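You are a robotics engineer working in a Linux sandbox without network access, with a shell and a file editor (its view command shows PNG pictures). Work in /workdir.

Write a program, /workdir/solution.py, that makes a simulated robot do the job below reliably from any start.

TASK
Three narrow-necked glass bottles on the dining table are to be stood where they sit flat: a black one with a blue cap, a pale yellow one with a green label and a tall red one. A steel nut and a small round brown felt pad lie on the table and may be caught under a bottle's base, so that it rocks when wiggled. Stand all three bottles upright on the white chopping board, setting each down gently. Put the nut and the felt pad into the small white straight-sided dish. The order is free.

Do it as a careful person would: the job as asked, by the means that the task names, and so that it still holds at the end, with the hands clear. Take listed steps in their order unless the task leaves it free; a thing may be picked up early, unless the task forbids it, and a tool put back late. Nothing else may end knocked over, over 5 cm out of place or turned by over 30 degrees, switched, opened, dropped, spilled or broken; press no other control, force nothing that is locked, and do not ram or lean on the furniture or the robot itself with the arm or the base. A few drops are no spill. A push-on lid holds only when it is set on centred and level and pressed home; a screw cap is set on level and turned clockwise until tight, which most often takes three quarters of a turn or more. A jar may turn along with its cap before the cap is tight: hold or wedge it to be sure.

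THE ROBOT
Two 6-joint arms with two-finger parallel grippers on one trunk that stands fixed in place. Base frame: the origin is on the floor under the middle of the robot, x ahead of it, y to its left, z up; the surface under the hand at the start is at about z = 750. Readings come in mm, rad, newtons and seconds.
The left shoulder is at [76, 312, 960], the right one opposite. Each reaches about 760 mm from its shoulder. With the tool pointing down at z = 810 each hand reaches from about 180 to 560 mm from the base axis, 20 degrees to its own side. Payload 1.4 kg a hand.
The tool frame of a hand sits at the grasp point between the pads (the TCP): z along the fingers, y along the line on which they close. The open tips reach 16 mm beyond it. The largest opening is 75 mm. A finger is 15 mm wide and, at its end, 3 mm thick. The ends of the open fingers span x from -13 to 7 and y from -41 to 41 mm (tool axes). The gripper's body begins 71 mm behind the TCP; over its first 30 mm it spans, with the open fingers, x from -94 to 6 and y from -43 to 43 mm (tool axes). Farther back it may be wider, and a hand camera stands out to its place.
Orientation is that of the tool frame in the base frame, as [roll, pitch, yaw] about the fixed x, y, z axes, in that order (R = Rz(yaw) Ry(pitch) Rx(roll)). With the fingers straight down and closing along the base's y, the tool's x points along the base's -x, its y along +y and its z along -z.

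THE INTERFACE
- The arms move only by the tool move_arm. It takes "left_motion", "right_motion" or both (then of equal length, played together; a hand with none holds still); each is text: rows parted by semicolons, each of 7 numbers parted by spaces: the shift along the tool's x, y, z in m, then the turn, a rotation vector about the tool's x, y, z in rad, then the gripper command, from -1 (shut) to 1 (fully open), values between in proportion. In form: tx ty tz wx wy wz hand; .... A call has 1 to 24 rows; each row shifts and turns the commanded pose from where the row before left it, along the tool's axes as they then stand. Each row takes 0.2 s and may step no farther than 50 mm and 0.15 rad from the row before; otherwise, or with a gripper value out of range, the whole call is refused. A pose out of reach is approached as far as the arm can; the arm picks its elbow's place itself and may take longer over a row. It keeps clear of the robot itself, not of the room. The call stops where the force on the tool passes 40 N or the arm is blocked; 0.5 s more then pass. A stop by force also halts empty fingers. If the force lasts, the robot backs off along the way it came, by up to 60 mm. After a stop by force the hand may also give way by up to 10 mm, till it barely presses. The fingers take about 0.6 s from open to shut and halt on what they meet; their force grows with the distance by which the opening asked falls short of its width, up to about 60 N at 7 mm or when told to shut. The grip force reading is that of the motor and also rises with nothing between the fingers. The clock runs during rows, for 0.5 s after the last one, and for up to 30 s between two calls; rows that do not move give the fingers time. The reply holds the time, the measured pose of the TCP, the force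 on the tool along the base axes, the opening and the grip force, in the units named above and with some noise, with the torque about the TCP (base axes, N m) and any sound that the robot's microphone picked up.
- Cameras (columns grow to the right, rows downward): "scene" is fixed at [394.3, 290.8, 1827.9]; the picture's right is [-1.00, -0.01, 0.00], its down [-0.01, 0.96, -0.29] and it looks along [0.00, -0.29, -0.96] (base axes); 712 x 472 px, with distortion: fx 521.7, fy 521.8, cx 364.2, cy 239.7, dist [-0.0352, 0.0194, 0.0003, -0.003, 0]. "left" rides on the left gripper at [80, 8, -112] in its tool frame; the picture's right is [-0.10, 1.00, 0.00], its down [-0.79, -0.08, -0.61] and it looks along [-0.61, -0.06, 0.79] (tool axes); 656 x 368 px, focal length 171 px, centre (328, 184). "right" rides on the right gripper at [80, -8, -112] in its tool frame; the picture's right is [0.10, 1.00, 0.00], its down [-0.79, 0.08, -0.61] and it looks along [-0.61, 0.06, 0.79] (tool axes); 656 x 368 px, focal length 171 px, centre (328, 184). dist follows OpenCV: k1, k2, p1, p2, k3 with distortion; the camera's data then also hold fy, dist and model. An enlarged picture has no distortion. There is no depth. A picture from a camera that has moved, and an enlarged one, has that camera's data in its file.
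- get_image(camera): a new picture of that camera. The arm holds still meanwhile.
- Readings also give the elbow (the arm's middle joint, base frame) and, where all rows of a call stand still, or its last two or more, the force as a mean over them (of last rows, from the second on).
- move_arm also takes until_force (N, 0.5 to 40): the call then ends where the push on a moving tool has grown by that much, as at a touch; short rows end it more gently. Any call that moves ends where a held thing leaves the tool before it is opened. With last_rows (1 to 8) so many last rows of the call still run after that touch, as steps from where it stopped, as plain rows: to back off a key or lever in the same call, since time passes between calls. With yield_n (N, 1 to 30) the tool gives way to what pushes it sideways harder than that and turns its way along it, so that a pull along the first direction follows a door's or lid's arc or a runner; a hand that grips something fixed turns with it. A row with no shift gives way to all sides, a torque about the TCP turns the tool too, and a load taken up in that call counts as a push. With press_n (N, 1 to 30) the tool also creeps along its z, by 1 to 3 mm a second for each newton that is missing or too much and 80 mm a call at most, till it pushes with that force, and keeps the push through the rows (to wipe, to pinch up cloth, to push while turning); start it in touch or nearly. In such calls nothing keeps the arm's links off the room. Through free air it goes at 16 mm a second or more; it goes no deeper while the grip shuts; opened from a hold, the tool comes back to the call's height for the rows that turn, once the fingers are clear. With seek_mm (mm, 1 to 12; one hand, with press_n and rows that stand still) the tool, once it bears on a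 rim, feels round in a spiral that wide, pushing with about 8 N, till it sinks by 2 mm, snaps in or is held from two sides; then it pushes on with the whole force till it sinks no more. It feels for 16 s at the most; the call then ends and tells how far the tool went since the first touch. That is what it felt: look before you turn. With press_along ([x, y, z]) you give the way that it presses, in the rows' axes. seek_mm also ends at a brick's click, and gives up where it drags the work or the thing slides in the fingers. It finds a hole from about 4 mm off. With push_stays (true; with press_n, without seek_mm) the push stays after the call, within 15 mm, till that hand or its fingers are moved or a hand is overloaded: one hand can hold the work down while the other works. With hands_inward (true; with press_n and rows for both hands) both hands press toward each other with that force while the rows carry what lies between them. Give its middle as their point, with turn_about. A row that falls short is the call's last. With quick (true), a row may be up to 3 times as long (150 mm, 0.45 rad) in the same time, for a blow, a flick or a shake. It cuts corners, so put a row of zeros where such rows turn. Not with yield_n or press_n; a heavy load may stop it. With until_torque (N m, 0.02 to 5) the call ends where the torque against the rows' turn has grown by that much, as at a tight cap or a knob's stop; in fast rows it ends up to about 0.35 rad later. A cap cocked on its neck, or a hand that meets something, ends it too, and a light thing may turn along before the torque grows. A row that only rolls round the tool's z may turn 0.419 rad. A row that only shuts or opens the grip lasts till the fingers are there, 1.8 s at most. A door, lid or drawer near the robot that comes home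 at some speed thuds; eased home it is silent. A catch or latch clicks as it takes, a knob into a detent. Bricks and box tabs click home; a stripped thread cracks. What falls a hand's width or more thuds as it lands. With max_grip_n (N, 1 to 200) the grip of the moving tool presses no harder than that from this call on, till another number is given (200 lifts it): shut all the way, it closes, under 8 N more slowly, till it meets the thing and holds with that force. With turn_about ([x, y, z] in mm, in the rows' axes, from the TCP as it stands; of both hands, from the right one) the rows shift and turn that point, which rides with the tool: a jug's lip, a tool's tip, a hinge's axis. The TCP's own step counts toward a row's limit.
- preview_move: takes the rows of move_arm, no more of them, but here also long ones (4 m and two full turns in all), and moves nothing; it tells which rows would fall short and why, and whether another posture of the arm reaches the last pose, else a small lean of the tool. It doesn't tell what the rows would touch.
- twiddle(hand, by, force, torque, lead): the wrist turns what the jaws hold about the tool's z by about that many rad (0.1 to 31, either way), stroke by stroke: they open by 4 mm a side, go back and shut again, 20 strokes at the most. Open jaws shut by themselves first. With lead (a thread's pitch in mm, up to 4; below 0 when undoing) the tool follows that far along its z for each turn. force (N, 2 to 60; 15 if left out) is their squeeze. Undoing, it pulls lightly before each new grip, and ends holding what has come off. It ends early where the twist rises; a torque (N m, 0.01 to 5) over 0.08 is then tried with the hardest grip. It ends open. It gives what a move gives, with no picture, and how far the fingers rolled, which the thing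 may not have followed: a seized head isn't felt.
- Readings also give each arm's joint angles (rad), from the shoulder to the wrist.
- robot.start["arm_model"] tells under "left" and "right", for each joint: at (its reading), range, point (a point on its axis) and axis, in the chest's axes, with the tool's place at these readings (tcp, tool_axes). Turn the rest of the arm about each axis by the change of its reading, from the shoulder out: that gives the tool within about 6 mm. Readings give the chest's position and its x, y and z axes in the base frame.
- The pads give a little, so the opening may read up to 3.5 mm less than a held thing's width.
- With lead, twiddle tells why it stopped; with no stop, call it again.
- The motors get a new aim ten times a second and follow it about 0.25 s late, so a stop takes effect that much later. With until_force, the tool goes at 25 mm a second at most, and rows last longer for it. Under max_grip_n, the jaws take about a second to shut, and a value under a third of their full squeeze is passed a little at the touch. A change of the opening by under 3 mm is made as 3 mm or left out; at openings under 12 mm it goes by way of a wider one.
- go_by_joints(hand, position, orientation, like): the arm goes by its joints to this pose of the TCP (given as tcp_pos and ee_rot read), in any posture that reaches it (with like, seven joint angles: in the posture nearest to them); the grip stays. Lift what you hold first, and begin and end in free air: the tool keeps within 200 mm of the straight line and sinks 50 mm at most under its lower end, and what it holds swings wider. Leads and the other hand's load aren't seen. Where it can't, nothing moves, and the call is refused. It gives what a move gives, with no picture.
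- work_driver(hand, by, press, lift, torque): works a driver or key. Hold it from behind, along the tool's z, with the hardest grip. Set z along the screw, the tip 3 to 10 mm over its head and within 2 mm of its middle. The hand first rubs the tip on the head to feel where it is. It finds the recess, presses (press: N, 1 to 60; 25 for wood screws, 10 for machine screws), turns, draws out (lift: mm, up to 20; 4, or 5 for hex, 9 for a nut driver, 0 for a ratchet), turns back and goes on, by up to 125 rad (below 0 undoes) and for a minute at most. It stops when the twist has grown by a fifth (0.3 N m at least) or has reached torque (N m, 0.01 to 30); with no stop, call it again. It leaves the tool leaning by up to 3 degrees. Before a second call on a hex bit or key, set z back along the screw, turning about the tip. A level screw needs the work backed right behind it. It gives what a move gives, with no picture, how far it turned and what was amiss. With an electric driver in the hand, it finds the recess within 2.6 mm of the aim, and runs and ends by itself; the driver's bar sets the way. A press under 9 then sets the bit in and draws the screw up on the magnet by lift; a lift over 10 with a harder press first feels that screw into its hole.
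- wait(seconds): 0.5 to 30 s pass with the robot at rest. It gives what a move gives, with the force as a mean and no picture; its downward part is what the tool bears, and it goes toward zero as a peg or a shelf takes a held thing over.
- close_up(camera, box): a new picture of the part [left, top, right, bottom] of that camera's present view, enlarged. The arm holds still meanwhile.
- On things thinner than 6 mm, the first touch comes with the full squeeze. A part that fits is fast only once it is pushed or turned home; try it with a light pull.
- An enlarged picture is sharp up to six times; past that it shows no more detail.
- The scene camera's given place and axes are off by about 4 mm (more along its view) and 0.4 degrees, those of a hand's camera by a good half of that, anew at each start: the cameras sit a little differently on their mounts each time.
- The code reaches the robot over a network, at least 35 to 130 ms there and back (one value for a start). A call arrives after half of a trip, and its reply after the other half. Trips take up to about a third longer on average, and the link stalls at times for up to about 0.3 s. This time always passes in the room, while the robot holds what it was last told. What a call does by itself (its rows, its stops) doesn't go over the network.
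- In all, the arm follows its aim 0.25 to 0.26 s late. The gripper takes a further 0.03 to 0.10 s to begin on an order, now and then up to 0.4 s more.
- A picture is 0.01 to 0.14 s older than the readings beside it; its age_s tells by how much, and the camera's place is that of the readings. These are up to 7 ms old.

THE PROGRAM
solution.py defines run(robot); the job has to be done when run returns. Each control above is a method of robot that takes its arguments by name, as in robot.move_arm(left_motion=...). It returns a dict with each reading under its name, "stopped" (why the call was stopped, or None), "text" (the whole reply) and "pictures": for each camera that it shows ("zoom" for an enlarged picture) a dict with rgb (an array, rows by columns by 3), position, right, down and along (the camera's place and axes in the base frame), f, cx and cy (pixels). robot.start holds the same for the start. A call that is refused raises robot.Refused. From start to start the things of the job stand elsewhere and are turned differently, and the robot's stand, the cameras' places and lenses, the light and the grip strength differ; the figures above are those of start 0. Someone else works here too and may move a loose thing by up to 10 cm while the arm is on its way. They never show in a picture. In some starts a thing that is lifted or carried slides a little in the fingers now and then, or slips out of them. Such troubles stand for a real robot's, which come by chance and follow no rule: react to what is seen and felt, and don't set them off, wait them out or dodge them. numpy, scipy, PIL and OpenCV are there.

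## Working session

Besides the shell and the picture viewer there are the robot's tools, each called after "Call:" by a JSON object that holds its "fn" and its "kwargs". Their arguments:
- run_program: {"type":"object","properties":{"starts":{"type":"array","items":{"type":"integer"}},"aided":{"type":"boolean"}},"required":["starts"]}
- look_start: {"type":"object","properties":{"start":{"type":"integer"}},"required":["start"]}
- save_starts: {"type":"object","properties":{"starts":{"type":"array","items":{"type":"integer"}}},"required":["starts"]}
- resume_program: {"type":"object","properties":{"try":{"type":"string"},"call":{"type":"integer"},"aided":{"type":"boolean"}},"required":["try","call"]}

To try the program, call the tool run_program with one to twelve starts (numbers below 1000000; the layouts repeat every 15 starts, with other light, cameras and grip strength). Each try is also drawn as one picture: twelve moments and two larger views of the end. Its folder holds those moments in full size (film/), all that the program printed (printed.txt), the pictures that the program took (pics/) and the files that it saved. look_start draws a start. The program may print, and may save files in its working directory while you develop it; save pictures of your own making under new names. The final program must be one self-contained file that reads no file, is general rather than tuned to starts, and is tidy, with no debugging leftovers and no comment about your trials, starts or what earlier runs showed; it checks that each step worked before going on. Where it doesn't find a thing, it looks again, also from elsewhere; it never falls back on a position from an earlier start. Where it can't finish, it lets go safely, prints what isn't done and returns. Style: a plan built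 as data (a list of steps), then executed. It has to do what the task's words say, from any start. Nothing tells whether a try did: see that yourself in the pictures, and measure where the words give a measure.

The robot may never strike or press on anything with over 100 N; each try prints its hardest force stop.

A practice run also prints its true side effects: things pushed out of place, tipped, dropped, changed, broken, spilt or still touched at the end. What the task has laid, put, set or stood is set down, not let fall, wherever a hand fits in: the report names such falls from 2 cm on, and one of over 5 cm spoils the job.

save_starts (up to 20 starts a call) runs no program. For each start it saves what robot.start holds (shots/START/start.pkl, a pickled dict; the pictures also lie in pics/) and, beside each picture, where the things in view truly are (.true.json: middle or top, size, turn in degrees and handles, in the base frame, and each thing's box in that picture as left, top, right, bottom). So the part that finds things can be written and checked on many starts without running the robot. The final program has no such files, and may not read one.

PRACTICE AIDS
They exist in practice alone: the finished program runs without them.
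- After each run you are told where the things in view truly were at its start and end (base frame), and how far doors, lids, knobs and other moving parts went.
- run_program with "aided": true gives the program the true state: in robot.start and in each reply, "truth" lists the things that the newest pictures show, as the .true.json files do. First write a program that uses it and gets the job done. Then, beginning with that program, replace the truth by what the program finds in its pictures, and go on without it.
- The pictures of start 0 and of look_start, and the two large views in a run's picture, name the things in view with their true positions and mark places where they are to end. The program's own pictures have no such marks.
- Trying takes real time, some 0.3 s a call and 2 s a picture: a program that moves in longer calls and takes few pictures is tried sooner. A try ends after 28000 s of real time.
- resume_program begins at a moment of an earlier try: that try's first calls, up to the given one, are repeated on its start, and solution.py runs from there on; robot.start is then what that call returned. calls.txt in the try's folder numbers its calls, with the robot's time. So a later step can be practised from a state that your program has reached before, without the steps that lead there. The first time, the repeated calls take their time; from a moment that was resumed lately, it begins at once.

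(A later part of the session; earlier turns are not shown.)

```bash
cd /workdir; cat src/55_track.py src/60_hand.py
```

```text
# ---------------------------------------------------------------- where a hand truly is

JOINT_DOUBT = np.array([0.01, 0.013, 0.01, 0.027, 0.027, 0.04])  # rad by which a joint's reading may be off


def jacobians(hand, q):
    """How the TCP shifts and how the tool turns with each joint (one column a joint)."""
    tcp, axes = arm_points(hand, q + 1e-4 * np.vstack([np.zeros(6), np.eye(6)]))[3:]
    return (tcp[1:] - tcp[0]).T / 1e-4, rotation_vector(axes[1:] @ axes[0].T).T / 1e-4


class Estimate:
    """A Kalman filter over the offsets of an arm's joint readings and the place of the thing at hand."""

    def __init__(self):
        self.state = np.zeros(9)
        self.covariance = np.diag(np.concatenate([JOINT_DOUBT**2, np.zeros(3)]))

    @property
    def offsets(self):
        return self.state[:6]

    @property
    def target(self):
        return self.state[6:]

    def expect(self, point, spread):
        self.state = np.concatenate([self.offsets, point])
        self.covariance[6:] = self.covariance[:, 6:] = 0
        self.covariance[6:, 6:] = np.diag(np.square(spread))

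    def loosen(self, angle):
        self.covariance[:6, :6] += angle**2 * np.eye(6)

    def update(self, misses, slopes, noises, sure):
        """Take in measurements: by how much each misses its forecast, its slopes over the state, its noise.

        A surprise casts doubt on the estimate where the measurement is a sure one, and else on the measurement.
        """
        before = self.state
        for miss, slope, noise, trusted in zip(misses, slopes, noises, sure):
            miss -= slope @ (self.state - before)
            if trusted:
                self.covariance *= np.clip(miss**2 / 3 / (slope @ self.covariance @ slope + noise**2), 1, 10)
            shared = self.covariance @ slope
            variance = max(slope @ shared + noise**2, 0 if trusted else miss**2 / 3)
            self.state = self.state + shared * miss / variance
            self.covariance = self.covariance - np.outer(shared, shared) / variance


# ---------------------------------------------------------------- moving a hand

STIFFNESS = np.array([80.0, 80.0, 80.0, 10.0, 10.0, 10.0])  # N m a rad
DEAD_BAND = np.array([3.0, 8.0, 8.0, 6.0, 3.0, 4.0]) / 1000  # rad by which friction holds a joint back
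ROW_SHIFT, ROW_TURN, ROWS = 45.0, 0.14, 24


def sag_per_newton(hand, q):
    """How far each joint's command has to lead for one newton hanging from the TCP."""
    return jacobians(hand, q)[0][2] / 1000 / STIFFNESS


class Hand(Camera):
    """One arm with its camera.  Poses are true ones: it allows for sag, friction and the error of its readings."""

    def __init__(self, robot, name):
        super().__init__(robot, name)
        self.reading, self.estimate = robot.start, Estimate()
        self.aim = self.read_pose()  # the pose last commanded
        self.opening = FULL_OPENING  # the opening last commanded
        self.held = 0.0  # the width of what the fingers hold
        self.grip_height = TABLE  # how high the TCP was when it took that up
        self.settle()

    def settle(self):
        """Make the present posture the goal, with nothing borne."""
        self.goal, self.load = self.read_joints(), 0.0
        self.trim, self.drift = np.zeros(6), np.zeros(6)

    def read(self, key):
        return self.reading[f"{self.name}_{key}"]

    def read_pose(self):
        return np.array(self.read("tcp_pos"), float), Rotation.from_euler("xyz", self.read("ee_rot")).as_matrix()

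    def read_joints(self):
        return joints_for(self.name, *self.read_pose())[0]

    @property
    def joints(self):
        return self.read_joints() + self.estimate.offsets

    @property
    def tcp(self):
        return arm_points(self.name, self.joints)[3]

    @property
    def axes(self):
        return arm_points(self.name, self.joints)[4]

    @property
    def target(self):
        return self.estimate.target.copy()

    def correction(self):
        tcp, axes = self.read_pose()
        twist = self.axes @ axes.T
        return twist, self.tcp - twist @ tcp

    def look(self, room_yaw=None):
        """A view of the hand camera.  With room_yaw, the room's edges in it tell how the hand is truly turned."""
        picture = self.picture()
        self.estimate.loosen(0.002)
        if room_yaw is not None:
            twist = self.correction()[0]
            miss = rotation_vector(room_twist(View(picture), twist, room_yaw) @ twist.T)
            slopes = np.hstack([jacobians(self.name, self.joints)[1], np.zeros((3, 3))])
            self.estimate.update(miss, slopes, (0.004, 0.004, 0.035), (True, True, False))
        return self.view(picture)

    def observe(self, point, depth_noise):
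        """Take in that the camera sees the target at a point, less surely along its line of sight."""
        ray = unit(point - self.tcp - self.axes @ CAMERA)
        side = unit(np.cross(ray, self.axes[:, 0]))
        ways = np.array([side, np.cross(ray, side), ray])
        shift, turn = jacobians(self.name, self.joints)
        slopes = np.hstack([shift + np.cross(turn.T, point - self.tcp).T, -np.eye(3)])
        self.estimate.update(ways @ (self.target - point), ways @ slopes, (1.0, 1.0, depth_noise), (True, True, False))

    def observe_height(self, z):
        """Take in that the TCP is at a known height."""
        slope = np.concatenate([jacobians(self.name, self.joints)[0][2], np.zeros(3)])
        self.estimate.update([z - self.tcp[2]], [slope], [0.7], [True])

    def deflection(self):
        return joints_for(self.name, *self.aim)[0] - self.read_joints() - DEAD_BAND * self.drift

    def borne(self):
        """The weight that hangs from the hand, told by how far the joints give; below 0 it presses down."""
        sag = sag_per_newton(self.name, self.joints) / DEAD_BAND
        return sag @ ((self.deflection() - self.trim) / DEAD_BAND) / (sag @ sag)

    def holds(self):
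        return self.held > 0 and abs(self.read("opening") - self.held) < 3 and self.read("grasp_force") > 8

    def send(self, poses, **options):
        """Command poses, one a row, and make sure that the arm was not stopped and has lost nothing."""
        rows, (point, frame) = [], self.aim
        for next_point, next_frame in poses:
            turn = rotation_vector(frame.T @ next_frame)
            parts = int(max(np.linalg.norm(next_point - point) / ROW_SHIFT, np.linalg.norm(turn) / ROW_TURN)) + 1
            for left in range(parts, 0, -1):
                shift = (next_point - point) / left
                row = (*(shift @ frame / 1000), *(turn / parts), 2 * self.opening / FULL_OPENING - 1)
                point, frame = point + shift, frame @ rotation(turn / parts)
                rows.append((" ".join(f"{v:.6f}" for v in row), (point, frame)))
        for first in range(0, len(rows), ROWS):
            texts, aims = zip(*rows[first:first + ROWS])
            try:
                self.reading = self.robot.move_arm(**{f"{self.name}_motion": "; ".join(texts)}, **options)
            except self.robot.Refused as refusal:
                raise Trouble(f"a move of the {self.name} arm was refused: {refusal}") from refusal
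            self.aim = self.read_pose() if self.reading["stopped"] else aims[-1]
            trouble = self.reading["stopped"]
            if self.held and not self.holds():
                self.reading = self.robot.wait(seconds=1.0)
                trouble = trouble if self.holds() else f"the {self.name} hand lost its grip"
            if trouble:
                self.settle()
                raise Trouble(trouble)

    def follow(self, way, speed, load=None, load_step=0.8):
        """Pass through joint angles, easing in and out, while the load goes over to a new value."""
        way = np.vstack([self.goal, np.clip(way - self.estimate.offsets, JOINT_LOW + 0.02, JOINT_HIGH - 0.02)])
        loads = np.linspace(self.load, self.load if load is None else load, len(way))
        points, axes = arm_points(self.name, way)[3:]
        turns = Rotation.from_matrix(axes)
        effort = np.max([np.linalg.norm(np.diff(points, axis=0), axis=1) / (0.2 * speed), abs(np.diff(loads)) / load_step,
                         (turns[:-1].inv() * turns[1:]).magnitude() / np.clip(speed / 1200, 0.03, 0.115)], 0)
        run = np.concatenate([[0], np.cumsum(effort + 1e-6)])
        calls = int(np.ceil(run[-1] / (ROWS - 2)))
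        count = int(np.ceil(run[-1] / calls)) + (2 if run[-1] > 2 else 1)
        pace = np.minimum(3, np.minimum(np.arange(1, count + 1), np.arange(count, 0, -1)))
        self.goal = self.read_joints()
        for call in range(calls):
            poses = []
            for station in (call + np.cumsum(pace) / pace.sum()) / calls * run[-1]:
                q = np.array([np.interp(station, run, joint) for joint in way.T])
                self.drift = np.clip(self.drift + (q - self.goal) / 0.002, -1, 1)
                self.goal, self.load = q, np.interp(station, run, loads)
                lead = self.trim + DEAD_BAND * self.drift + self.load * sag_per_newton(self.name, q)
                poses.append(arm_points(self.name, q + lead)[3:])
            self.send(poses)
            if abs(self.read_joints() - self.goal).max() > 0.2:
                self.settle()
                raise Trouble(f"the {self.name} arm does not follow")

    def learn(self):
        """In free air: take up what the model of the joints leaves over."""
        if self.load:
            self.load = max(0.01, self.borne())
        left_over = self.deflection() - self.load * sag_per_newton(self.name, self.joints)
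        self.trim += 0.4 * (np.clip(left_over, -0.03, 0.03) - self.trim)

    def move(self, points, axes, speed, **loading):
        """Straight lines through poses, the last of which may be in touch with something."""
        point, frame = arm_points(self.name, self.goal + self.estimate.offsets)[3:]
        points = np.vstack([point, points])
        turns = Rotation.from_matrix(np.concatenate([[frame], np.broadcast_to(axes, (len(points) - 1, 3, 3))]))
        stations = np.linspace(0, len(points) - 1, max(9, 3 * len(points)))[1:]
        dense = np.stack([np.interp(stations, range(len(points)), axis) for axis in points.T], -1)
        way, slack = joints_for(self.name, dense, Slerp(range(len(points)), turns)(stations).as_matrix())
        if slack.min() < -10:
            raise Trouble(f"that is out of the {self.name} arm's reach")
        self.follow(way, speed, **loading)

    def go(self, points, axes, speed, tolerance=np.inf):
        """A move that ends in free air, corrected until it is within tolerance of its end."""
        self.move(points, axes, speed)
        self.learn()
        point, axes = np.reshape(points, (-1, 3))[-1], np.reshape(axes, (-1, 3, 3))[-1]
        for _ in range(3):
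            if np.linalg.norm(point - self.tcp) < tolerance:
                break
            self.move(point, axes, 40)
            self.learn()

    def travel(self, q, posts):
        """Go to a posture by the joints, round or over the posts."""
        self.follow(route(self.name, self.goal + self.estimate.offsets, q, posts)[1:], 200)
        self.learn()
        self.estimate.loosen(0.003)

    def open(self, opening):
        self.opening, self.held = min(opening, FULL_OPENING), 0.0
        self.send([self.aim] * 2, max_grip_n=200)

    def grip(self, name, narrowest, widest, force=200):
        """Shut the fingers on a thing, which has to be of the expected width."""
        self.opening = 0.0
        self.send([self.aim] * 2, max_grip_n=force)
        if not narrowest < self.read("opening") < widest:
            raise Trouble(f"the fingers missed the {name}")
        self.held, self.grip_height = self.read("opening"), self.tcp[2]
```

```bash
cd /workdir; cat src/70_job.py
```

```text
# ---------------------------------------------------------------- the job

THINGS = [*BOTTLES, *SMALLS]
LEAST_SCORE = {**dict.fromkeys(BOTTLES, 0.55), "board": 0.42, "dish": 0.7, "nut": 0.83, "felt pad": 0.66}
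LEAST_CLOSE_SCORE = {"cap": 0.5, "dish": 0.33, "nut": 0.6, "felt pad": 0.4}
LOOKOUTS = [("left", -0.7), ("right", 0.7), ("left", 0.1), ("right", -0.1)]  # an arm and its swing
TRIES, SEARCHES = 6, 3


def recognise(view, white, layout, names):
    """The layout with the named things at the places where the view shows them."""
    if "board" in names:
        board, score = find_board(view, white)
        if score > LEAST_SCORE["board"] and not (layout.board and same_board(layout.board, board)):
            layout = Layout(layout.places, board, layout.clutter)
    for name in (name for name in names if name != "board"):
        if name in BOTTLES:
            point, score = find_bottle(view, white, BOTTLES[name])
            point = view.on_level(view.project(point), layout.foot_level(point[:2]) + BOTTLES[name].height)
        elif name == "dish":
            point, score = find_dish(view, white)
        else:
            point, score = find_small(view, white, name)
        if score > LEAST_SCORE[name]:
            layout = layout.moved(name, point[:2])
    return layout


def same_board(old, new):
    return np.linalg.norm(old.centre - new.centre) < 15 and abs(np.sin(old.yaw - new.yaw)) < 0.12


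class Job:
    """Surveys the table, plans, and carries the steps out."""

    def __init__(self, robot):
        self.hands = {name: Hand(robot, name) for name in ARM_BASE}
        for hand in self.hands.values():
            swings = (hand.joints[0], PARK_SWING[hand.name])
            hand.follow(along_path([hand.joints, *map(tucked, swings)], 0.06)[1:], 200)
        self.scene = SceneCamera(robot)
        self.layout = Layout({}, None, np.zeros((0, 4)))
        self.tries, self.searches = dict.fromkeys(THINGS, 0), 0

    # ---- looking

    def missing(self):
        return ["board"] * (self.layout.board is None) + [name for name in ("dish", *THINGS) if name not in self.layout.places]

    def survey(self):
        """Look at the table.  What is hidden keeps its place unless it was disturbed; for the rest, search."""
        view = self.scene.panorama(self.scene.look())
        white = table_white(view)
        self.layout = recognise(view, white, self.layout, ["board", "dish", *THINGS])
        self.layout.clutter = find_clutter(view, white, self.layout)
        may_be_covered = set(SMALLS) if any(name in BOTTLES for name in self.to_do()) else set()
        if set(self.missing()) - may_be_covered and self.searches < SEARCHES:
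            self.search()

    def search(self):
        """Look for what is missing with the hand cameras, from above the bottles."""
        self.searches += 1
        for name, swing in LOOKOUTS:
            if self.missing():
                hand = self.hands[name]
                hand.travel(tucked(swing), self.obstacles())
                view = hand.panorama(hand.look(self.scene.room_yaw))
                self.layout = recognise(view, table_white(view), self.layout, self.missing())
                self.park(hand)

    def sight(self, hand, name, reach, level=True):
        """Look for the hand's target within reach of where it is expected; tells whether it is there."""
        view = hand.look(self.scene.room_yaw if level else None)
        target = hand.target
        if name in BOTTLES:
            view = hand.close_up(view.box_around(target - CAP_HEIGHT / 2 * UP, reach + 25))
            found, kind, depth_noise = find_cap(view, target, BOTTLES[name].cap_colour, reach), "cap", 8
        elif name == "dish":
            view = hand.close_up(view.box_around(target, reach + DISH_RADIUS))
            found, kind, depth_noise = find_rim(view, target, reach), name, 5
        else:
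            view = hand.close_up(view.box_around(target, reach + 15))
            found, kind, depth_noise = find_small_close(view, target, name, reach), name, 8
        if found.score > LEAST_CLOSE_SCORE[kind]:
            hand.observe(found.point, depth_noise)
        return found.score > LEAST_CLOSE_SCORE[kind]

    def insist(self, hand, name, reach, level=True):
        if not self.sight(hand, name, reach, level):
            raise Trouble(f"the {name} is not where it was seen")

    # ---- bottles

    def stand_bottle(self, hand, step):
        """Take a bottle by its cap, carry it low to its spot and set it down."""
        bottle, start = BOTTLES[step.name], self.layout.places[step.name]
        foot = self.layout.foot_level(start)
        self.grip_cap(hand, step, at_height(start, foot + bottle.height))
        start, axes = hand.target[:2], hand.axes
        load = Load(bottle, hand.tcp - at_height(start, foot), axes)
        self.take_weight(hand, bottle)
        _, level, path = bottle_path(self.layout, step.name, start, step.spot)
        feet = at_height(along_path(path, 20), level)
        turns = carry_yaws(step.hand, feet, step.pick_yaw, step.place_yaw) - step.pick_yaw
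        self.carry(hand, load, feet, turns)
        board, score = find_board(view := self.scene.look(), table_white(view))
        if score > LEAST_SCORE["board"] and np.linalg.norm(board.centre - self.layout.board.centre) > 20:
            self.carry(hand, load, feet[::-1], turns[::-1])
            raise Trouble("the board has been moved")
        self.set_down(hand, load, at_height(step.spot, TABLE + BOARD_HEIGHT), turns[-1])
        hand.go(hand.tcp - BOTTLE_VIEW * hand.axes[:, 2], hand.axes, 80)
        hand.estimate.expect(at_height(step.spot, TABLE + BOARD_HEIGHT + bottle.height), (6, 6, 1))
        return hand.target[:2] if self.sight(hand, step.name, 25) else None

    def grip_cap(self, hand, step, top):
        axes = tool_axes(step.pick_yaw, step.pitch)

        def stand_off(distance):
            return hand.target - GRIP_DEPTH * UP - distance * axes[:, 2]

        hand.estimate.expect(top, (4, 4, 1))
        hand.opening = FULL_OPENING
        hand.travel(joints_for(hand.name, stand_off(BOTTLE_VIEW), axes)[0], self.obstacles())
        self.insist(hand, step.name, 45)
        hand.go(stand_off(BOTTLE_VIEW / 2), axes, 80, 6)
        self.insist(hand, step.name, 18)
        hand.go(stand_off(0), axes, 60, 3)
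        if self.sight(hand, step.name, 12) and np.linalg.norm(stand_off(0) - hand.tcp) > 3:
            hand.go(stand_off(0), axes, 40, 3)
        hand.grip(step.name, 2 * CAP_RADIUS - 4, 2 * CAP_RADIUS + 3)

    @staticmethod
    def take_weight(hand, bottle):
        """Pull up a little more each time, until the bottle comes off the table."""
        tcp, axes, pull = hand.tcp, hand.axes, bottle.weight
        for _ in range(8):
            hand.move(tcp + 5 * UP, axes, 40, load=pull)
            if hand.tcp[2] - tcp[2] > 3:
                return hand.learn()
            pull = hand.borne() + 1
        raise Trouble("the bottle does not come off the table")

    def carry(self, hand, load, feet, turns):
        """Take the bottle's foot along a path in short legs, seeing before each how it hangs in the fingers."""
        hand.go(*load.pose(feet[0], turns[0]), 50, 4)
        for leg in np.array_split(np.arange(len(feet)), int(np.ceil(len(feet) / 6))):
            load.check_slide(hand, hand.look(self.scene.room_yaw))
            hand.go(*load.pose(feet[leg], turns[leg]), 100, 5)

    def set_down(self, hand, load, foot, turn):
        """Lower the bottle, hand its weight over slowly, and let go once the hand bears nothing."""
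        load.check_slide(hand, hand.look(self.scene.room_yaw))
        hand.go(*load.pose(foot + 8 * UP, turn), 30, 4)
        tcp, axes = load.pose(foot, turn)
        hand.move(tcp, axes, 12)
        for deeper in (0, 6, 12):
            hand.move(tcp - deeper * UP, axes, 12, load=0.0, load_step=0.4)
            if hand.borne() < 1.2:
                return hand.open(60)
        raise Trouble("the bottle finds no ground")

    # ---- the nut and the pad

    def put_in_dish(self, hand, step):
        """Pinch a small thing off the table and lay it on the floor of the dish."""
        start, dish = self.layout.places[step.name], self.layout.places["dish"]
        self.pinch(hand, step, start)
        cost, points, axes = small_path(self.layout, step, hand.target[:2], dish)
        hand.go(points[0], axes[0], 50)
        if cost < NO_GO:
            hand.go(points, axes, 100)
        else:
            hand.travel(joints_for(hand.name, points[-1], axes[-1])[0], self.obstacles())
        hand.estimate.expect(at_height(dish, TABLE + DISH_HEIGHT), (4, 4, 1))
        if not self.sight(hand, "dish", 35):
            hand.travel(joints_for(hand.name, points[0], axes[0])[0], self.obstacles())
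            self.layout = self.layout.without("dish")
            raise Trouble("the dish is not where it was seen")
        self.lay_in(hand, step, axes[-1])
        dish, small = hand.target, SMALLS[step.name]
        view = hand.close_up(hand.look().box_around(dish - 25 * UP, DISH_RADIUS + 10))
        point, score = find_small_close(view, at_height(dish, TABLE + DISH_FLOOR + small.height), step.name, 15)
        inside = np.linalg.norm((point - dish)[:2]) < DISH_RADIUS - small.radius
        return self.layout.places["dish"] if inside and score > LEAST_CLOSE_SCORE[step.name] else None

    def pinch(self, hand, step, start):
        small, axes, level = SMALLS[step.name], tool_axes(step.pick_yaw, step.pick_pitch), self.layout.foot_level(start)

        def over(height):
            return tcp_over(at_height(hand.target, level + height), axes)

        hand.estimate.expect(at_height(start, level + small.height), (4, 4, 0.5))
        hand.opening = SMALL_OPENING
        hand.travel(joints_for(hand.name, over(SMALL_VIEW), axes)[0], self.obstacles())
        self.insist(hand, step.name, 35)
        hand.go(over(16), axes, 80, 3)
        self.insist(hand, step.name, 15, level=False)
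        for _ in range(3):
            hand.go(over(10), axes, 40, 2.5)
            self.touch_down(hand, over(0), axes)
            hand.observe_height(over(0)[2])
            self.sight(hand, step.name, 12, level=False)
            across, along, _ = abs((hand.target - hand.tcp - TIP * hand.axes[:, 2]) * (1, 1, 0) @ axes)
            if across < 3 and along < 7:
                break
        hand.grip(step.name, small.width - 2.5, 2 * small.radius + 2, 20)

    @staticmethod
    def touch_down(hand, tcp, axes):
        """Lower the fingertips until they stop following."""
        hand.move(tcp - 3 * UP, axes, 25)
        for deeper in (8, 13, 18, 23):
            before = hand.tcp[2]
            hand.move(tcp - deeper * UP, axes, 25)
            if before - hand.tcp[2] < 1.2:
                return
        raise Trouble("the fingertips find no ground")

    def lay_in(self, hand, step, axes):
        """Reach down to the floor of the dish, let go there and come up again."""
        def over(height):
            return tcp_over(at_height(drop_point(hand.target[:2], step.drop_yaw, step.drop_pitch), TABLE + height), axes)

        for _ in range(3):
            hand.go(over(RIM_PASS - 3), axes, 40, 3)
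            hand.move(over(DISH_FLOOR - 2), axes, 40)
            if hand.tcp[2] < over(DISH_FLOOR + 14)[2]:
                break
            hand.go(over(RIM_PASS), axes, 60)
            self.sight(hand, "dish", 25)
        else:
            hand.move(over(DISH_FLOOR - 2), axes, 40)
        hand.open(hand.held + 7)
        hand.go(over(RIM_PASS + 10), axes, 80)

    # ---- the whole

    def obstacles(self):
        return np.vstack([self.layout.posts(), self.layout.clutter])

    def park(self, hand):
        hand.travel(tucked(PARK_SWING[hand.name]), self.obstacles())

    def back_off(self, hand, step):
        """After trouble: set down what the hand still holds, open it, and draw it away."""
        if hand.holds():
            hand.move(at_height(hand.tcp, hand.grip_height), hand.axes, 20)
            hand.move(at_height(hand.tcp, hand.grip_height), hand.axes, 12, load=0.0, load_step=0.4)
        hand.settle()
        hand.open(FULL_OPENING if step.name in BOTTLES else max(hand.opening, hand.held + 7))
        away = -BOTTLE_VIEW * hand.axes[:, 2] if step.name in BOTTLES else SMALL_VIEW * UP
        hand.go(hand.tcp + away, hand.axes, 80)

    def execute(self, step):
        """Carry out one step and leave the arm parked.  Only a place that the hand has seen is kept."""
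        hand, action = self.hands[step.hand], self.stand_bottle if step.name in BOTTLES else self.put_in_dish
        self.tries[step.name] += 1
        try:
            place = action(hand, step)
        except Trouble as trouble:
            print(f"{step.name}: {trouble}")
            place = None
            persist(self.back_off, hand, step)
        if place is not None:
            self.layout = self.layout.moved(step.name, place)
        persist(self.park, hand)
        if place is None:
            self.layout = self.layout.without(step.name)

    def to_do(self):
        return [name for name in THINGS if name in self.layout.places and not self.layout.done(name) and self.tries[name] < TRIES]

    def work(self):
        self.survey()
        while plan := make_plan(self.layout, self.to_do()):
            for step in plan:
                expected = self.layout.moved(step.name, step.spot if step.name in BOTTLES else self.layout.places["dish"])
                self.execute(step)
                self.survey()
                if not (self.layout.done(step.name) and self.layout.agrees_with(expected)):
                    break

    def report(self):
        for name in THINGS:
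            where = "on the board" if name in BOTTLES else "in the dish"
            if not self.layout.done(name):
                print(f"Not done: the {name} is not {'seen ' * (name not in self.layout.places)}{where}.")
        if all(map(self.layout.done, THINGS)):
            print("Done: the bottles stand on the board, and the nut and the felt pad lie in the dish.")


def persist(action, *arguments):
    """Do something that gets the arm to safety, again if the arm is stopped on the way."""
    for _ in range(3):
        try:
            return action(*arguments)
        except Trouble as trouble:
            print(trouble)


class Load:
    """A bottle in the hand: where the tool has to be for its foot to be somewhere."""

    def __init__(self, bottle, lever, axes):
        self.bottle, self.lever, self.axes = bottle, lever, axes
        self.slide = 0.0  # how far the bottle has slid down in the fingers

    def pose(self, foot, turn):
        swing = rotation(np.asarray(turn)[..., None] * UP)
        return foot + swing @ self.lever + self.slide * UP, swing @ self.axes

    def check_slide(self, hand, view):
        top = hand.tcp + hand.axes @ self.axes.T @ (self.bottle.height * UP - self.lever)
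        view = hand.close_up(view.box_around(top - CAP_HEIGHT / 2 * UP, 40))
        point, score = find_cap(view, top, self.bottle.cap_colour, 12)
        if score > 0.7:
            ray, wanted = point - view.position, top - view.position
            slide = wanted[2] - ray[2] * np.linalg.norm(wanted[:2]) / np.linalg.norm(ray[:2])
            self.slide = np.clip(slide, 0, 15) * (slide > 2.5)


def run(robot):
    job = Job(robot)
    try:
        job.work()
    except Trouble as trouble:
        print(trouble)
    job.report()
```

```bash
cd /workdir; cat src/40_cam.py src/45_match.py src/50_find.py src/52_camera.py
```

```text
# ---------------------------------------------------------------- pictures

class View:
    """A picture with its camera; twist and then shift take the camera as read to where it truly is."""

    def __init__(self, picture, twist=np.eye(3), shift=np.zeros(3)):
        self.rgb = np.ascontiguousarray(picture["rgb"])
        self.position = twist @ np.asarray(picture["position"], float) + shift
        self.axes = np.array([picture[key] for key in ("right", "down", "along")], float) @ twist.T
        self.focal = np.array([picture["f"], picture.get("fy", picture["f"])], float)
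        self.centre = np.array([picture["cx"], picture["cy"]], float) - 0.5
        self.dist = np.asarray(picture.get("dist", np.zeros(5)), float)
        self.size = np.array(self.rgb.shape[1::-1])

    def project(self, points):
        local = (np.asarray(points) - self.position) @ self.axes.T
        x, y = np.moveaxis(local[..., :2] / np.maximum(local[..., 2:], 1e-3), -1, 0)
        k1, k2, p1, p2, k3 = self.dist
        r2 = np.minimum(x * x + y * y, 2.0)
        radial = 1 + r2 * (k1 + r2 * (k2 + r2 * k3))
        return np.stack([x * radial + 2 * p1 * x * y + p2 * (r2 + 2 * x * x),
                         y * radial + 2 * p2 * x * y + p1 * (r2 + 2 * y * y)], -1) * self.focal + self.centre

    def rays(self, pixels):
        flat = (np.reshape(pixels, (-1, 1, 2)) - self.centre) / self.focal
        flat = cv2.undistortPoints(flat, np.eye(3), self.dist).reshape(np.shape(pixels))
        return at_height(flat, 1.0) @ self.axes

    def on_level(self, pixels, z):
        rays = self.rays(pixels)
        return self.position + rays * (z - self.position[2]) / rays[..., 2:]

    def sees(self, points, border=0):
        pixels = self.project(points)
        return np.all((pixels >= border) & (pixels <= self.size - 1 - border), -1)

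    def sample(self, points):
        """The picture's colours at a grid of points (rows, columns, 3)."""
        pixels = np.clip(self.project(points), -1e4, 1e4).astype(np.float32)
        middle = pixels[len(pixels) // 2, pixels.shape[1] // 2 - 1:][:2]
        blur = np.clip(0.4 * np.linalg.norm(middle[0] - middle[1]), 0.1, 2.5)
        return cv2.remap(cv2.GaussianBlur(self.rgb.astype(np.float32), (0, 0), blur), pixels, None, cv2.INTER_LINEAR,
                         borderMode=cv2.BORDER_REPLICATE)

    def merged(self, close_ups, zoom=3):
        """This view enlarged, with close-ups of it pasted in."""
        large = copy.copy(self)
        large.rgb = cv2.resize(self.rgb, None, fx=zoom, fy=zoom, interpolation=cv2.INTER_CUBIC)
        large.focal, large.centre, large.size = self.focal * zoom, (self.centre + 0.5) * zoom - 0.5, self.size * zoom
        coarse = (np.stack(np.meshgrid(*map(np.arange, self.size // 4)), -1) + 0.5) * 4 - 0.5
        points = self.position + self.rays(coarse)
        for part in close_ups:
            pixels = cv2.resize(part.project(points).astype(np.float32), large.size)
            inside = cv2.inRange(pixels, (2, 2), (float(part.size[0] - 3), float(part.size[1] - 3)))
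            sharp = cv2.remap(part.rgb, pixels, None, cv2.INTER_LINEAR)
            exposure = np.array(cv2.mean(large.rgb, inside)) / np.maximum(cv2.mean(sharp, inside), 1)
            cv2.copyTo(cv2.multiply(sharp, tuple(exposure)), inside, large.rgb)
        return large

    def box_around(self, point, reach, zoom=6.0):
        """Box for a close-up that shows everything within reach of a point."""
        pixels = self.project(point + reach * np.concatenate([np.eye(3), -np.eye(3), self.axes, -self.axes]))
        low, high = pixels.min(0), pixels.max(0)
        half = np.clip(((high - low) / self.size).max(), 1 / zoom, 1) * self.size / 2
        middle = np.clip((low + high) / 2, half, self.size - half)
        return [int(round(v)) for v in (*(middle - half), *(middle + half))]


def room_twist(view, guess, room_yaw=0.0):
    """The turn of the camera that lines up the picture's straight edges with the room's three axes."""
    grey = (16 * np.sqrt(cv2.cvtColor(view.rgb, cv2.COLOR_RGB2GRAY).astype(np.float32))).astype(np.uint8)
    found = cv2.createLineSegmentDetector(cv2.LSD_REFINE_STD, 1.0).detect(grey)[0]
    ends = np.zeros((0, 2, 2)) if found is None else found.reshape(-1, 2, 2).astype(float)
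    length = np.linalg.norm(ends[:, 0] - ends[:, 1], axis=1)
    middle = ends.mean(1) / view.size
    keep = (length > 14) & ~((abs(middle[:, 0] - 0.5) < 0.22) & (middle[:, 1] > 0.55))
    if keep.sum() < 20:
        return guess
    rays, length = view.rays(ends[keep]), length[keep]
    room = rotation(room_yaw * UP).T

    def misses(turn):
        normals = np.cross(rays.mean(1)[:, None], room @ rotation(turn))
        normals /= np.linalg.norm(normals @ view.axes[:2].T, axis=-1, keepdims=True)
        return abs(np.einsum("nkj,nj->nk", normals, rays[:, 0])).min(1) * view.focal[0]

    turn = rotation_vector(guess)
    for angle, loss in ((0.06, "cauchy"), (0.03, "cauchy"), (0.015, "arctan"), (0.008, "arctan")):
        scale = np.maximum(angle * length / 2, 0.25)
        turn = least_squares(lambda t: misses(t) / scale, turn, loss=loss).x
    return rotation(turn)


def ramp(value, zero, one):
    return np.clip((value - zero) / (one - zero), 0, 1)


def level_grid(low, high, step, z):
    rows, columns = (np.arange(a, b + step / 2, step) for a, b in zip(low[:2], high[:2]))
    return at_height(np.stack(np.meshgrid(rows, columns, indexing="ij"), -1), z)


def white_of(rgb):
    """The colour of the brightest pale parts among some pixels."""
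    rgb = rgb.reshape(-1, 3)
    palest = rgb.min(1)
    return np.maximum(np.median(rgb[palest >= np.percentile(palest, 95)], 0), 120) + 4


def colours(rgb, white):
    """For each colour that matters, how much each pixel is of it (0 to 1)."""
    r, g, b = np.moveaxis((rgb + 4) / white, -1, 0).astype(np.float32)
    warm, sunny = np.log(r / g), np.log(g / b)
    neutral = ramp(abs(warm), 0.18, 0.1) * ramp(abs(sunny), 0.33, 0.2)
    return {"white": neutral * ramp(g, 0.4, 0.6),
            "wood": ramp(warm, 0.06, 0.13) * ramp(warm, 0.9, 0.7) * ramp(sunny - warm, 0.35, 0.2) * ramp(g, 0.9, 0.75),
            "blue": ramp(b - r, 0.03, 0.08) * ramp(sunny, 0.02, -0.03),
            "black": neutral * ramp(g, 0.85, 0.72) * ramp(b - r, 0.1, 0.05),
            "yellow": ramp(sunny - 1.3 * np.maximum(warm, 0), 0.02, 0.1) * ramp(sunny, 0.04, 0.1) * ramp(g, 0.08, 0.15),
            "red": ramp(warm - sunny, 0.2, 0.4)}


def squared_gradient(rgb, blur):
    """The colour gradient (row + i column), squared; hue weighs more than brightness, which shadows change."""
    smooth = cv2.GaussianBlur(np.log(rgb + 12), (0, 0), blur)
    smooth -= 0.7 * smooth.mean(-1, keepdims=True)
    return ((cv2.Sobel(smooth, -1, 0, 1) + 1j * cv2.Sobel(smooth, -1, 1, 0)) ** 2).sum(-1)


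def edge_field(rgb, blur, floor):
    """Squared gradients whose size levels off at 1, from floor times the common size on."""
    field = squared_gradient(rgb, blur)
    return field / (abs(field) + floor * np.percentile(abs(field), 40) + 1e-5)


def correlate(image, kernel):
    return cv2.filter2D(np.ascontiguousarray(image, np.float32), -1, kernel, borderType=cv2.BORDER_CONSTANT)


def outline_match(field, outline):
    """How well the edges follow a closed outline (complex: row + i column) laid round each pixel."""
    reach = int(abs(outline).max()) + 2
    normals = 1j * (np.roll(outline, 1) - np.roll(outline, -1))
    kernel = np.zeros((2 * reach + 1,) * 2, complex)
    cells = np.rint(outline + reach * (1 + 1j))
    np.add.at(kernel, (cells.real.astype(int), cells.imag.astype(int)), normals**2 / abs(normals) / abs(normals).sum())
    return correlate(field.real, kernel.real) + correlate(field.imag, kernel.imag)


def ring_mean(image, inner, outer):
    """The mean over a ring (radii in pixels) round each pixel."""
    distance = np.hypot(*np.mgrid[-int(outer):int(outer) + 1, -int(outer):int(outer) + 1])
    ring = (distance >= inner) & (distance <= outer)
    return correlate(image, ring / ring.sum())


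def shape_mean(image, outline):
    """The mean within an outline round each pixel."""
    reach = int(abs(outline).max()) + 2
    corners = np.rint(np.stack([outline.imag, outline.real], -1) + reach).astype(np.int32)
    shape = cv2.fillPoly(np.zeros((2 * reach + 1,) * 2), [corners], 1)
    return correlate(image, shape / shape.sum())


def circle(radius):
    return radius * np.exp(2j * np.pi * np.arange(240) / 240)


Found = namedtuple("Found", "point score")


def best_of(points, score):
    index = np.unravel_index(score.argmax(), score.shape)
    return Found(points[index], float(score[index]))


# ---------------------------------------------------------------- finding things

WORK_LOW, WORK_HIGH = np.array([220.0, -560.0]), np.array([840.0, 560.0])  # the part of the table within reach


def table_white(view):
    points = level_grid(WORK_LOW + 60, WORK_HIGH - 60, 5, TABLE)
    return white_of(view.sample(points)[view.sees(points)])


def find_board(view, white):
    """A white oblong with wood round it and in its hand hole.  With the hole hidden, neither end is used."""
    step = 4.0
    points = level_grid(WORK_LOW, WORK_HIGH + 60, step, TABLE + BOARD_HEIGHT / 2)
    colour = colours(view.sample(points), white)
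    evidence = (colour["white"] - colour["wood"]) * view.sees(points)
    offsets = level_grid((-200, -200), (200, 200), step, 0)
    found = []
    for yaw in np.radians(np.arange(0, 360, 3)):
        u, v, _ = np.moveaxis(offsets @ rotation(yaw * UP), -1, 0)
        outside = np.maximum(abs(u) - BOARD_HALF[0], abs(v) - BOARD_HALF[1])
        kernel = np.clip(-outside / step, -1, 1) * np.where(abs(outside) < 20, 1, 0.15 * (outside < 0))
        kernel[np.hypot((u - BOARD_HOLE - 14) / 12, v / 38) < 1] = -2
        centre, score = best_of(points, correlate(evidence, kernel / abs(kernel).sum()))
        found.append((score, yaw, centre))
    score, yaw, centre = max(found, key=lambda candidate: candidate[0])
    hole = level_grid((BOARD_HOLE + 8, -24), (BOARD_HOLE + 20, 24), 2, 0) @ rotation(yaw * UP).T
    at_hole, opposite = (colours(view.sample(centre + end * hole), white)["wood"].mean() for end in (1, -1))
    return Found(Board(centre[:2], yaw, BOARD_HALF[0] if at_hole - opposite > 0.3 else BOARD_HOLE), score)


def find_bottle(view, white, bottle):
    """The round top of a cap of the right colour, over a liquid of the right colour."""
    step = 1.6
    points = level_grid(WORK_LOW, WORK_HIGH, step, TABLE + BOARD_HEIGHT / 2 + bottle.height)
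    rgb, radius = view.sample(points), CAP_RADIUS / step
    edges = edge_field(rgb, 0.6, 6)
    score = outline_match(edges, circle(radius)) - 0.3 * ring_mean(abs(edges), 0, 0.6 * radius)
    score *= ramp(ring_mean(colours(rgb, white)[bottle.cap_colour], 0, 0.8 * radius), 0.2, 0.8)
    if bottle.liquid_colour != "black":
        liquid = colours(view.sample(at_height(points, TABLE + bottle.fill)), white)[bottle.liquid_colour]
        score *= 0.5 + 0.5 * ramp(ring_mean(liquid, 0, bottle.radius / step), 0.1, 0.35)
    return best_of(points, score * view.sees(points))


def find_dish(view, white):
    """A round rim with white inside it and mostly not outside."""
    step = 1.6
    points = level_grid(WORK_LOW - 60, WORK_HIGH + 60, step, TABLE + DISH_HEIGHT)
    rgb, radius = view.sample(points), DISH_RADIUS / step
    pale = colours(rgb, white)["white"]
    score = outline_match(edge_field(rgb, 1.0, 6), circle(radius)) * ramp(ring_mean(pale, 0.75 * radius, radius), 0.1, 0.5)
    score -= 0.3 * ring_mean(pale, 1.1 * radius, 1.3 * radius)
    return best_of(points, score * view.sees(points))


def small_match(edges, name, scale):
    """The felt pad is a plain disc and the nut a ring; scale is in pixels a millimetre."""
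    if name == "nut":
        return (outline_match(edges, circle(6.8 * scale)) + outline_match(edges, circle(3.3 * scale))) / 2
    return outline_match(edges, circle(SMALLS[name].radius * scale)) - 0.3 * ring_mean(abs(edges), 0, 8 * scale)


def find_small(view, white, name):
    """The nut or the pad from afar, where what lies round it counts too."""
    step, small = 0.6, SMALLS[name]
    points = level_grid(WORK_LOW, WORK_HIGH, step, TABLE + small.height)
    rgb = view.sample(points)
    score, colour = small_match(edge_field(rgb, 0.7 / step, 3), name, 1 / step), colours(rgb, white)
    ground = ring_mean(colour["wood"] + colour["white"], (small.radius + 3) / step, (small.radius + 12) / step)
    score *= ramp(ground, 0.2, 0.55)
    if name == "nut":
        hole, face, beyond = (ring_mean(np.log(rgb + 12), a / step, b / step) for a, b in ((0, 2), (4.2, 6), (8, 10)))
        score *= ramp((unit(face - hole + 1e-4) * unit(face - beyond + 1e-4)).sum(-1), -2.0, 0.0)
    else:
        score *= ramp(ring_mean(colour["wood"], 0, 8 / step), -0.5, 0.5)
    return best_of(points, score * view.sees(points))


def best_size(view, points, match):
    """The best match over a range of sizes; a thing that looks larger is that much nearer."""
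    found = []
    for size in np.arange(0.88, 1.15, 0.02):
        point, score = best_of(points, match(size) * view.sees(points))
        found.append(Found(view.position + (point - view.position) / size, score))
    return max(found, key=lambda candidate: candidate.score)


def find_small_close(view, top, name, reach):
    """The top of the nut or the pad, near where it is expected."""
    step = 0.4
    points = level_grid(top - reach - 14, top + reach + 14, step, top[2])
    edges = edge_field(view.sample(points), 0.7 / step, 3)
    return best_size(view, points, lambda size: small_match(edges, name, size / step))


def find_clutter(view, white, layout):
    """Posts that cover whatever else stands on the table."""
    step = 5.0
    points = level_grid(WORK_LOW, WORK_HIGH + 60, step, TABLE + 20)
    other = (cv2.GaussianBlur(colours(view.sample(points), white)["wood"], (0, 0), 1.0) < 0.4) & view.sees(points)
    other[:np.argmax(other.mean(1) < 0.5) + 4] = False
    if layout.board:
        other &= np.any(abs(layout.to_board(points[..., :2])) > BOARD_HALF + 25, -1)
    for x, y, radius, top in layout.posts():
        for z in np.linspace(TABLE, top, 6):
            seen_at = view.on_level(view.project([x, y, z]), TABLE + 20)
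            other &= np.linalg.norm(points - seen_at, axis=-1) > 1.25 * radius + 10
    posts, room = [], ndimage.distance_transform_edt(other) * step
    while room.max() > 14 and len(posts) < 60:
        centre, radius = best_of(points, room)
        posts.append((*centre[:2], radius, TABLE + CLUTTER_HEIGHT))
        room[np.linalg.norm(points - centre, axis=-1) < radius + step] = 0
    return np.array(posts).reshape(-1, 4)


def find_cap(view, top, colour, reach):
    """The top of a cap seen from the side, near where it is expected; its width tells the distance."""
    step, middle = 0.4, top - CAP_HEIGHT / 2 * UP
    ahead = unit(middle - view.position)
    right = unit(np.cross(ahead, UP))
    plane = np.array([np.cross(ahead, right), right])
    points = middle + level_grid((-reach - 15, -reach - 25), (reach + 15, reach + 25), step, 0)[..., :2] @ plane
    rgb = view.sample(points)
    r, g, b = np.moveaxis(np.log(rgb + 6), -1, 0)
    like = ramp(g - b - 1.3 * (r - g), 0.1, 0.3) if colour == "yellow" else ramp(r, 4.3, 3.7) * ramp(r - b, 0.5, 0.3)
    rim = CAP_RADIUS * heading(np.linspace(0, 2 * np.pi, 60))
    rays = np.concatenate([at_height(rim, z) for z in (-CAP_HEIGHT / 2, CAP_HEIGHT / 2)]) + middle - view.position
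    flat = rays @ plane.T / (rays @ ahead)[:, None] * np.linalg.norm(middle - view.position) / step
    hull = cv2.convexHull(flat.astype(np.float32))[:, 0]
    outline = along_path([*hull, hull[0]], 0.7)[:-1] @ [1, 1j]
    edges, score = edge_field(rgb, 1.0, 0.5), 0
    for scale in np.linspace(0.88, 1.16, 8):
        inside, around = (shape_mean(like, size * scale * outline) for size in (0.85, 1.4))
        score = np.maximum(score, outline_match(edges, scale * outline) * ramp(inside, 0.2, 0.9) + (inside - around) / 4)
    score[:, :50] = score[:, -50:] = score[:20] = score[-20:] = 0
    row, column = np.unravel_index((score * view.sees(points)).argmax(), score.shape)
    band = slice(row - 10, row + 11)
    sharpness = np.sqrt(np.median(np.maximum(0, -squared_gradient(rgb, 1.0).real[band]), 0))
    rise = np.convolve(like[band].mean(0), np.repeat([1, -1], 5) / 5, "same")
    sides = []
    for side in (-1, 1):
        columns = np.clip(column + side * np.arange(28, 54), 0, len(rise) - 1)
        sides.append(points[row, columns[(np.sqrt(sharpness) * (0.4 - side * rise))[columns].argmax()]])
    ray = np.mean(sides, 0) - view.position
    distance = CAP_RADIUS / np.sin(np.arccos(unit(ray) @ unit(sides[0] - view.position)))
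    return Found(view.position + distance * unit(ray) + CAP_HEIGHT / 2 * UP, score[row, column])


def find_rim(view, centre, reach):
    """The dish from close by: its rim is a thin bright ring, whose size tells the distance."""
    step, radius = 0.5, DISH_RADIUS - 1.5
    points = level_grid(centre - reach - 50, centre + reach + 50, step, centre[2])
    brightness = cv2.GaussianBlur(np.log(view.sample(points).min(-1) + 12), (0, 0), 1.0)
    ridge = ramp(cv2.morphologyEx(brightness, cv2.MORPH_TOPHAT, np.ones((11, 11))), 0.03, 0.15)

    def match(size):
        inner, rim, outer = (ring_mean(ridge, (r - 1) * size / step, (r + 1) * size / step) for r in (radius - 4, radius, radius + 4))
        return rim - (inner + outer) / 2

    return best_size(view, points, match)


# ---------------------------------------------------------------- cameras

class Camera:
    """Takes pictures; what derives from it says how the camera's readings are to be corrected."""

    def __init__(self, robot, name):
        self.robot, self.name = robot, name

    def correction(self):
        raise NotImplementedError

    def picture(self):
        return self.robot.get_image(camera=self.name)["pictures"][self.name]

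    def view(self, picture):
        return View(picture, *self.correction())

    def close_up(self, box):
        return self.view(self.robot.close_up(camera=self.name, box=box)["pictures"]["zoom"])

    def panorama(self, view):
        """The view, three times as sharp where it shows the part of the table within reach."""
        pixels = view.project(level_grid(WORK_LOW, WORK_HIGH, 20, TABLE)).reshape(-1, 2)
        size, parts = view.size * 0.345, []
        for cell in itertools.product((0, 0.5, 1), repeat=2):
            corner = (view.size - size) * cell
            if np.all((pixels > corner) & (pixels < corner + size), 1).sum() > 20:
                parts.append(self.close_up([int(v) for v in (*corner, *(corner + size))]))
        return view.merged(parts)


class SceneCamera(Camera):
    """The fixed camera.  What its picture is turned by beyond the play of its mount is the room's own turn."""

    def __init__(self, robot):
        super().__init__(robot, "scene")
        view = View(self.picture())
        yaw = rotation_vector(room_twist(view, np.eye(3)))[2]
        self.room_yaw = np.clip(yaw, -0.012, 0.012) - yaw
        self.twist, self.position = room_twist(view, np.eye(3), self.room_yaw), view.position
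        if np.linalg.norm(rotation_vector(self.twist)) > 0.03:
            self.twist = np.eye(3)

    def correction(self):
        return self.twist, self.position - self.twist @ self.position

    def look(self):
        return self.view(self.picture())
```

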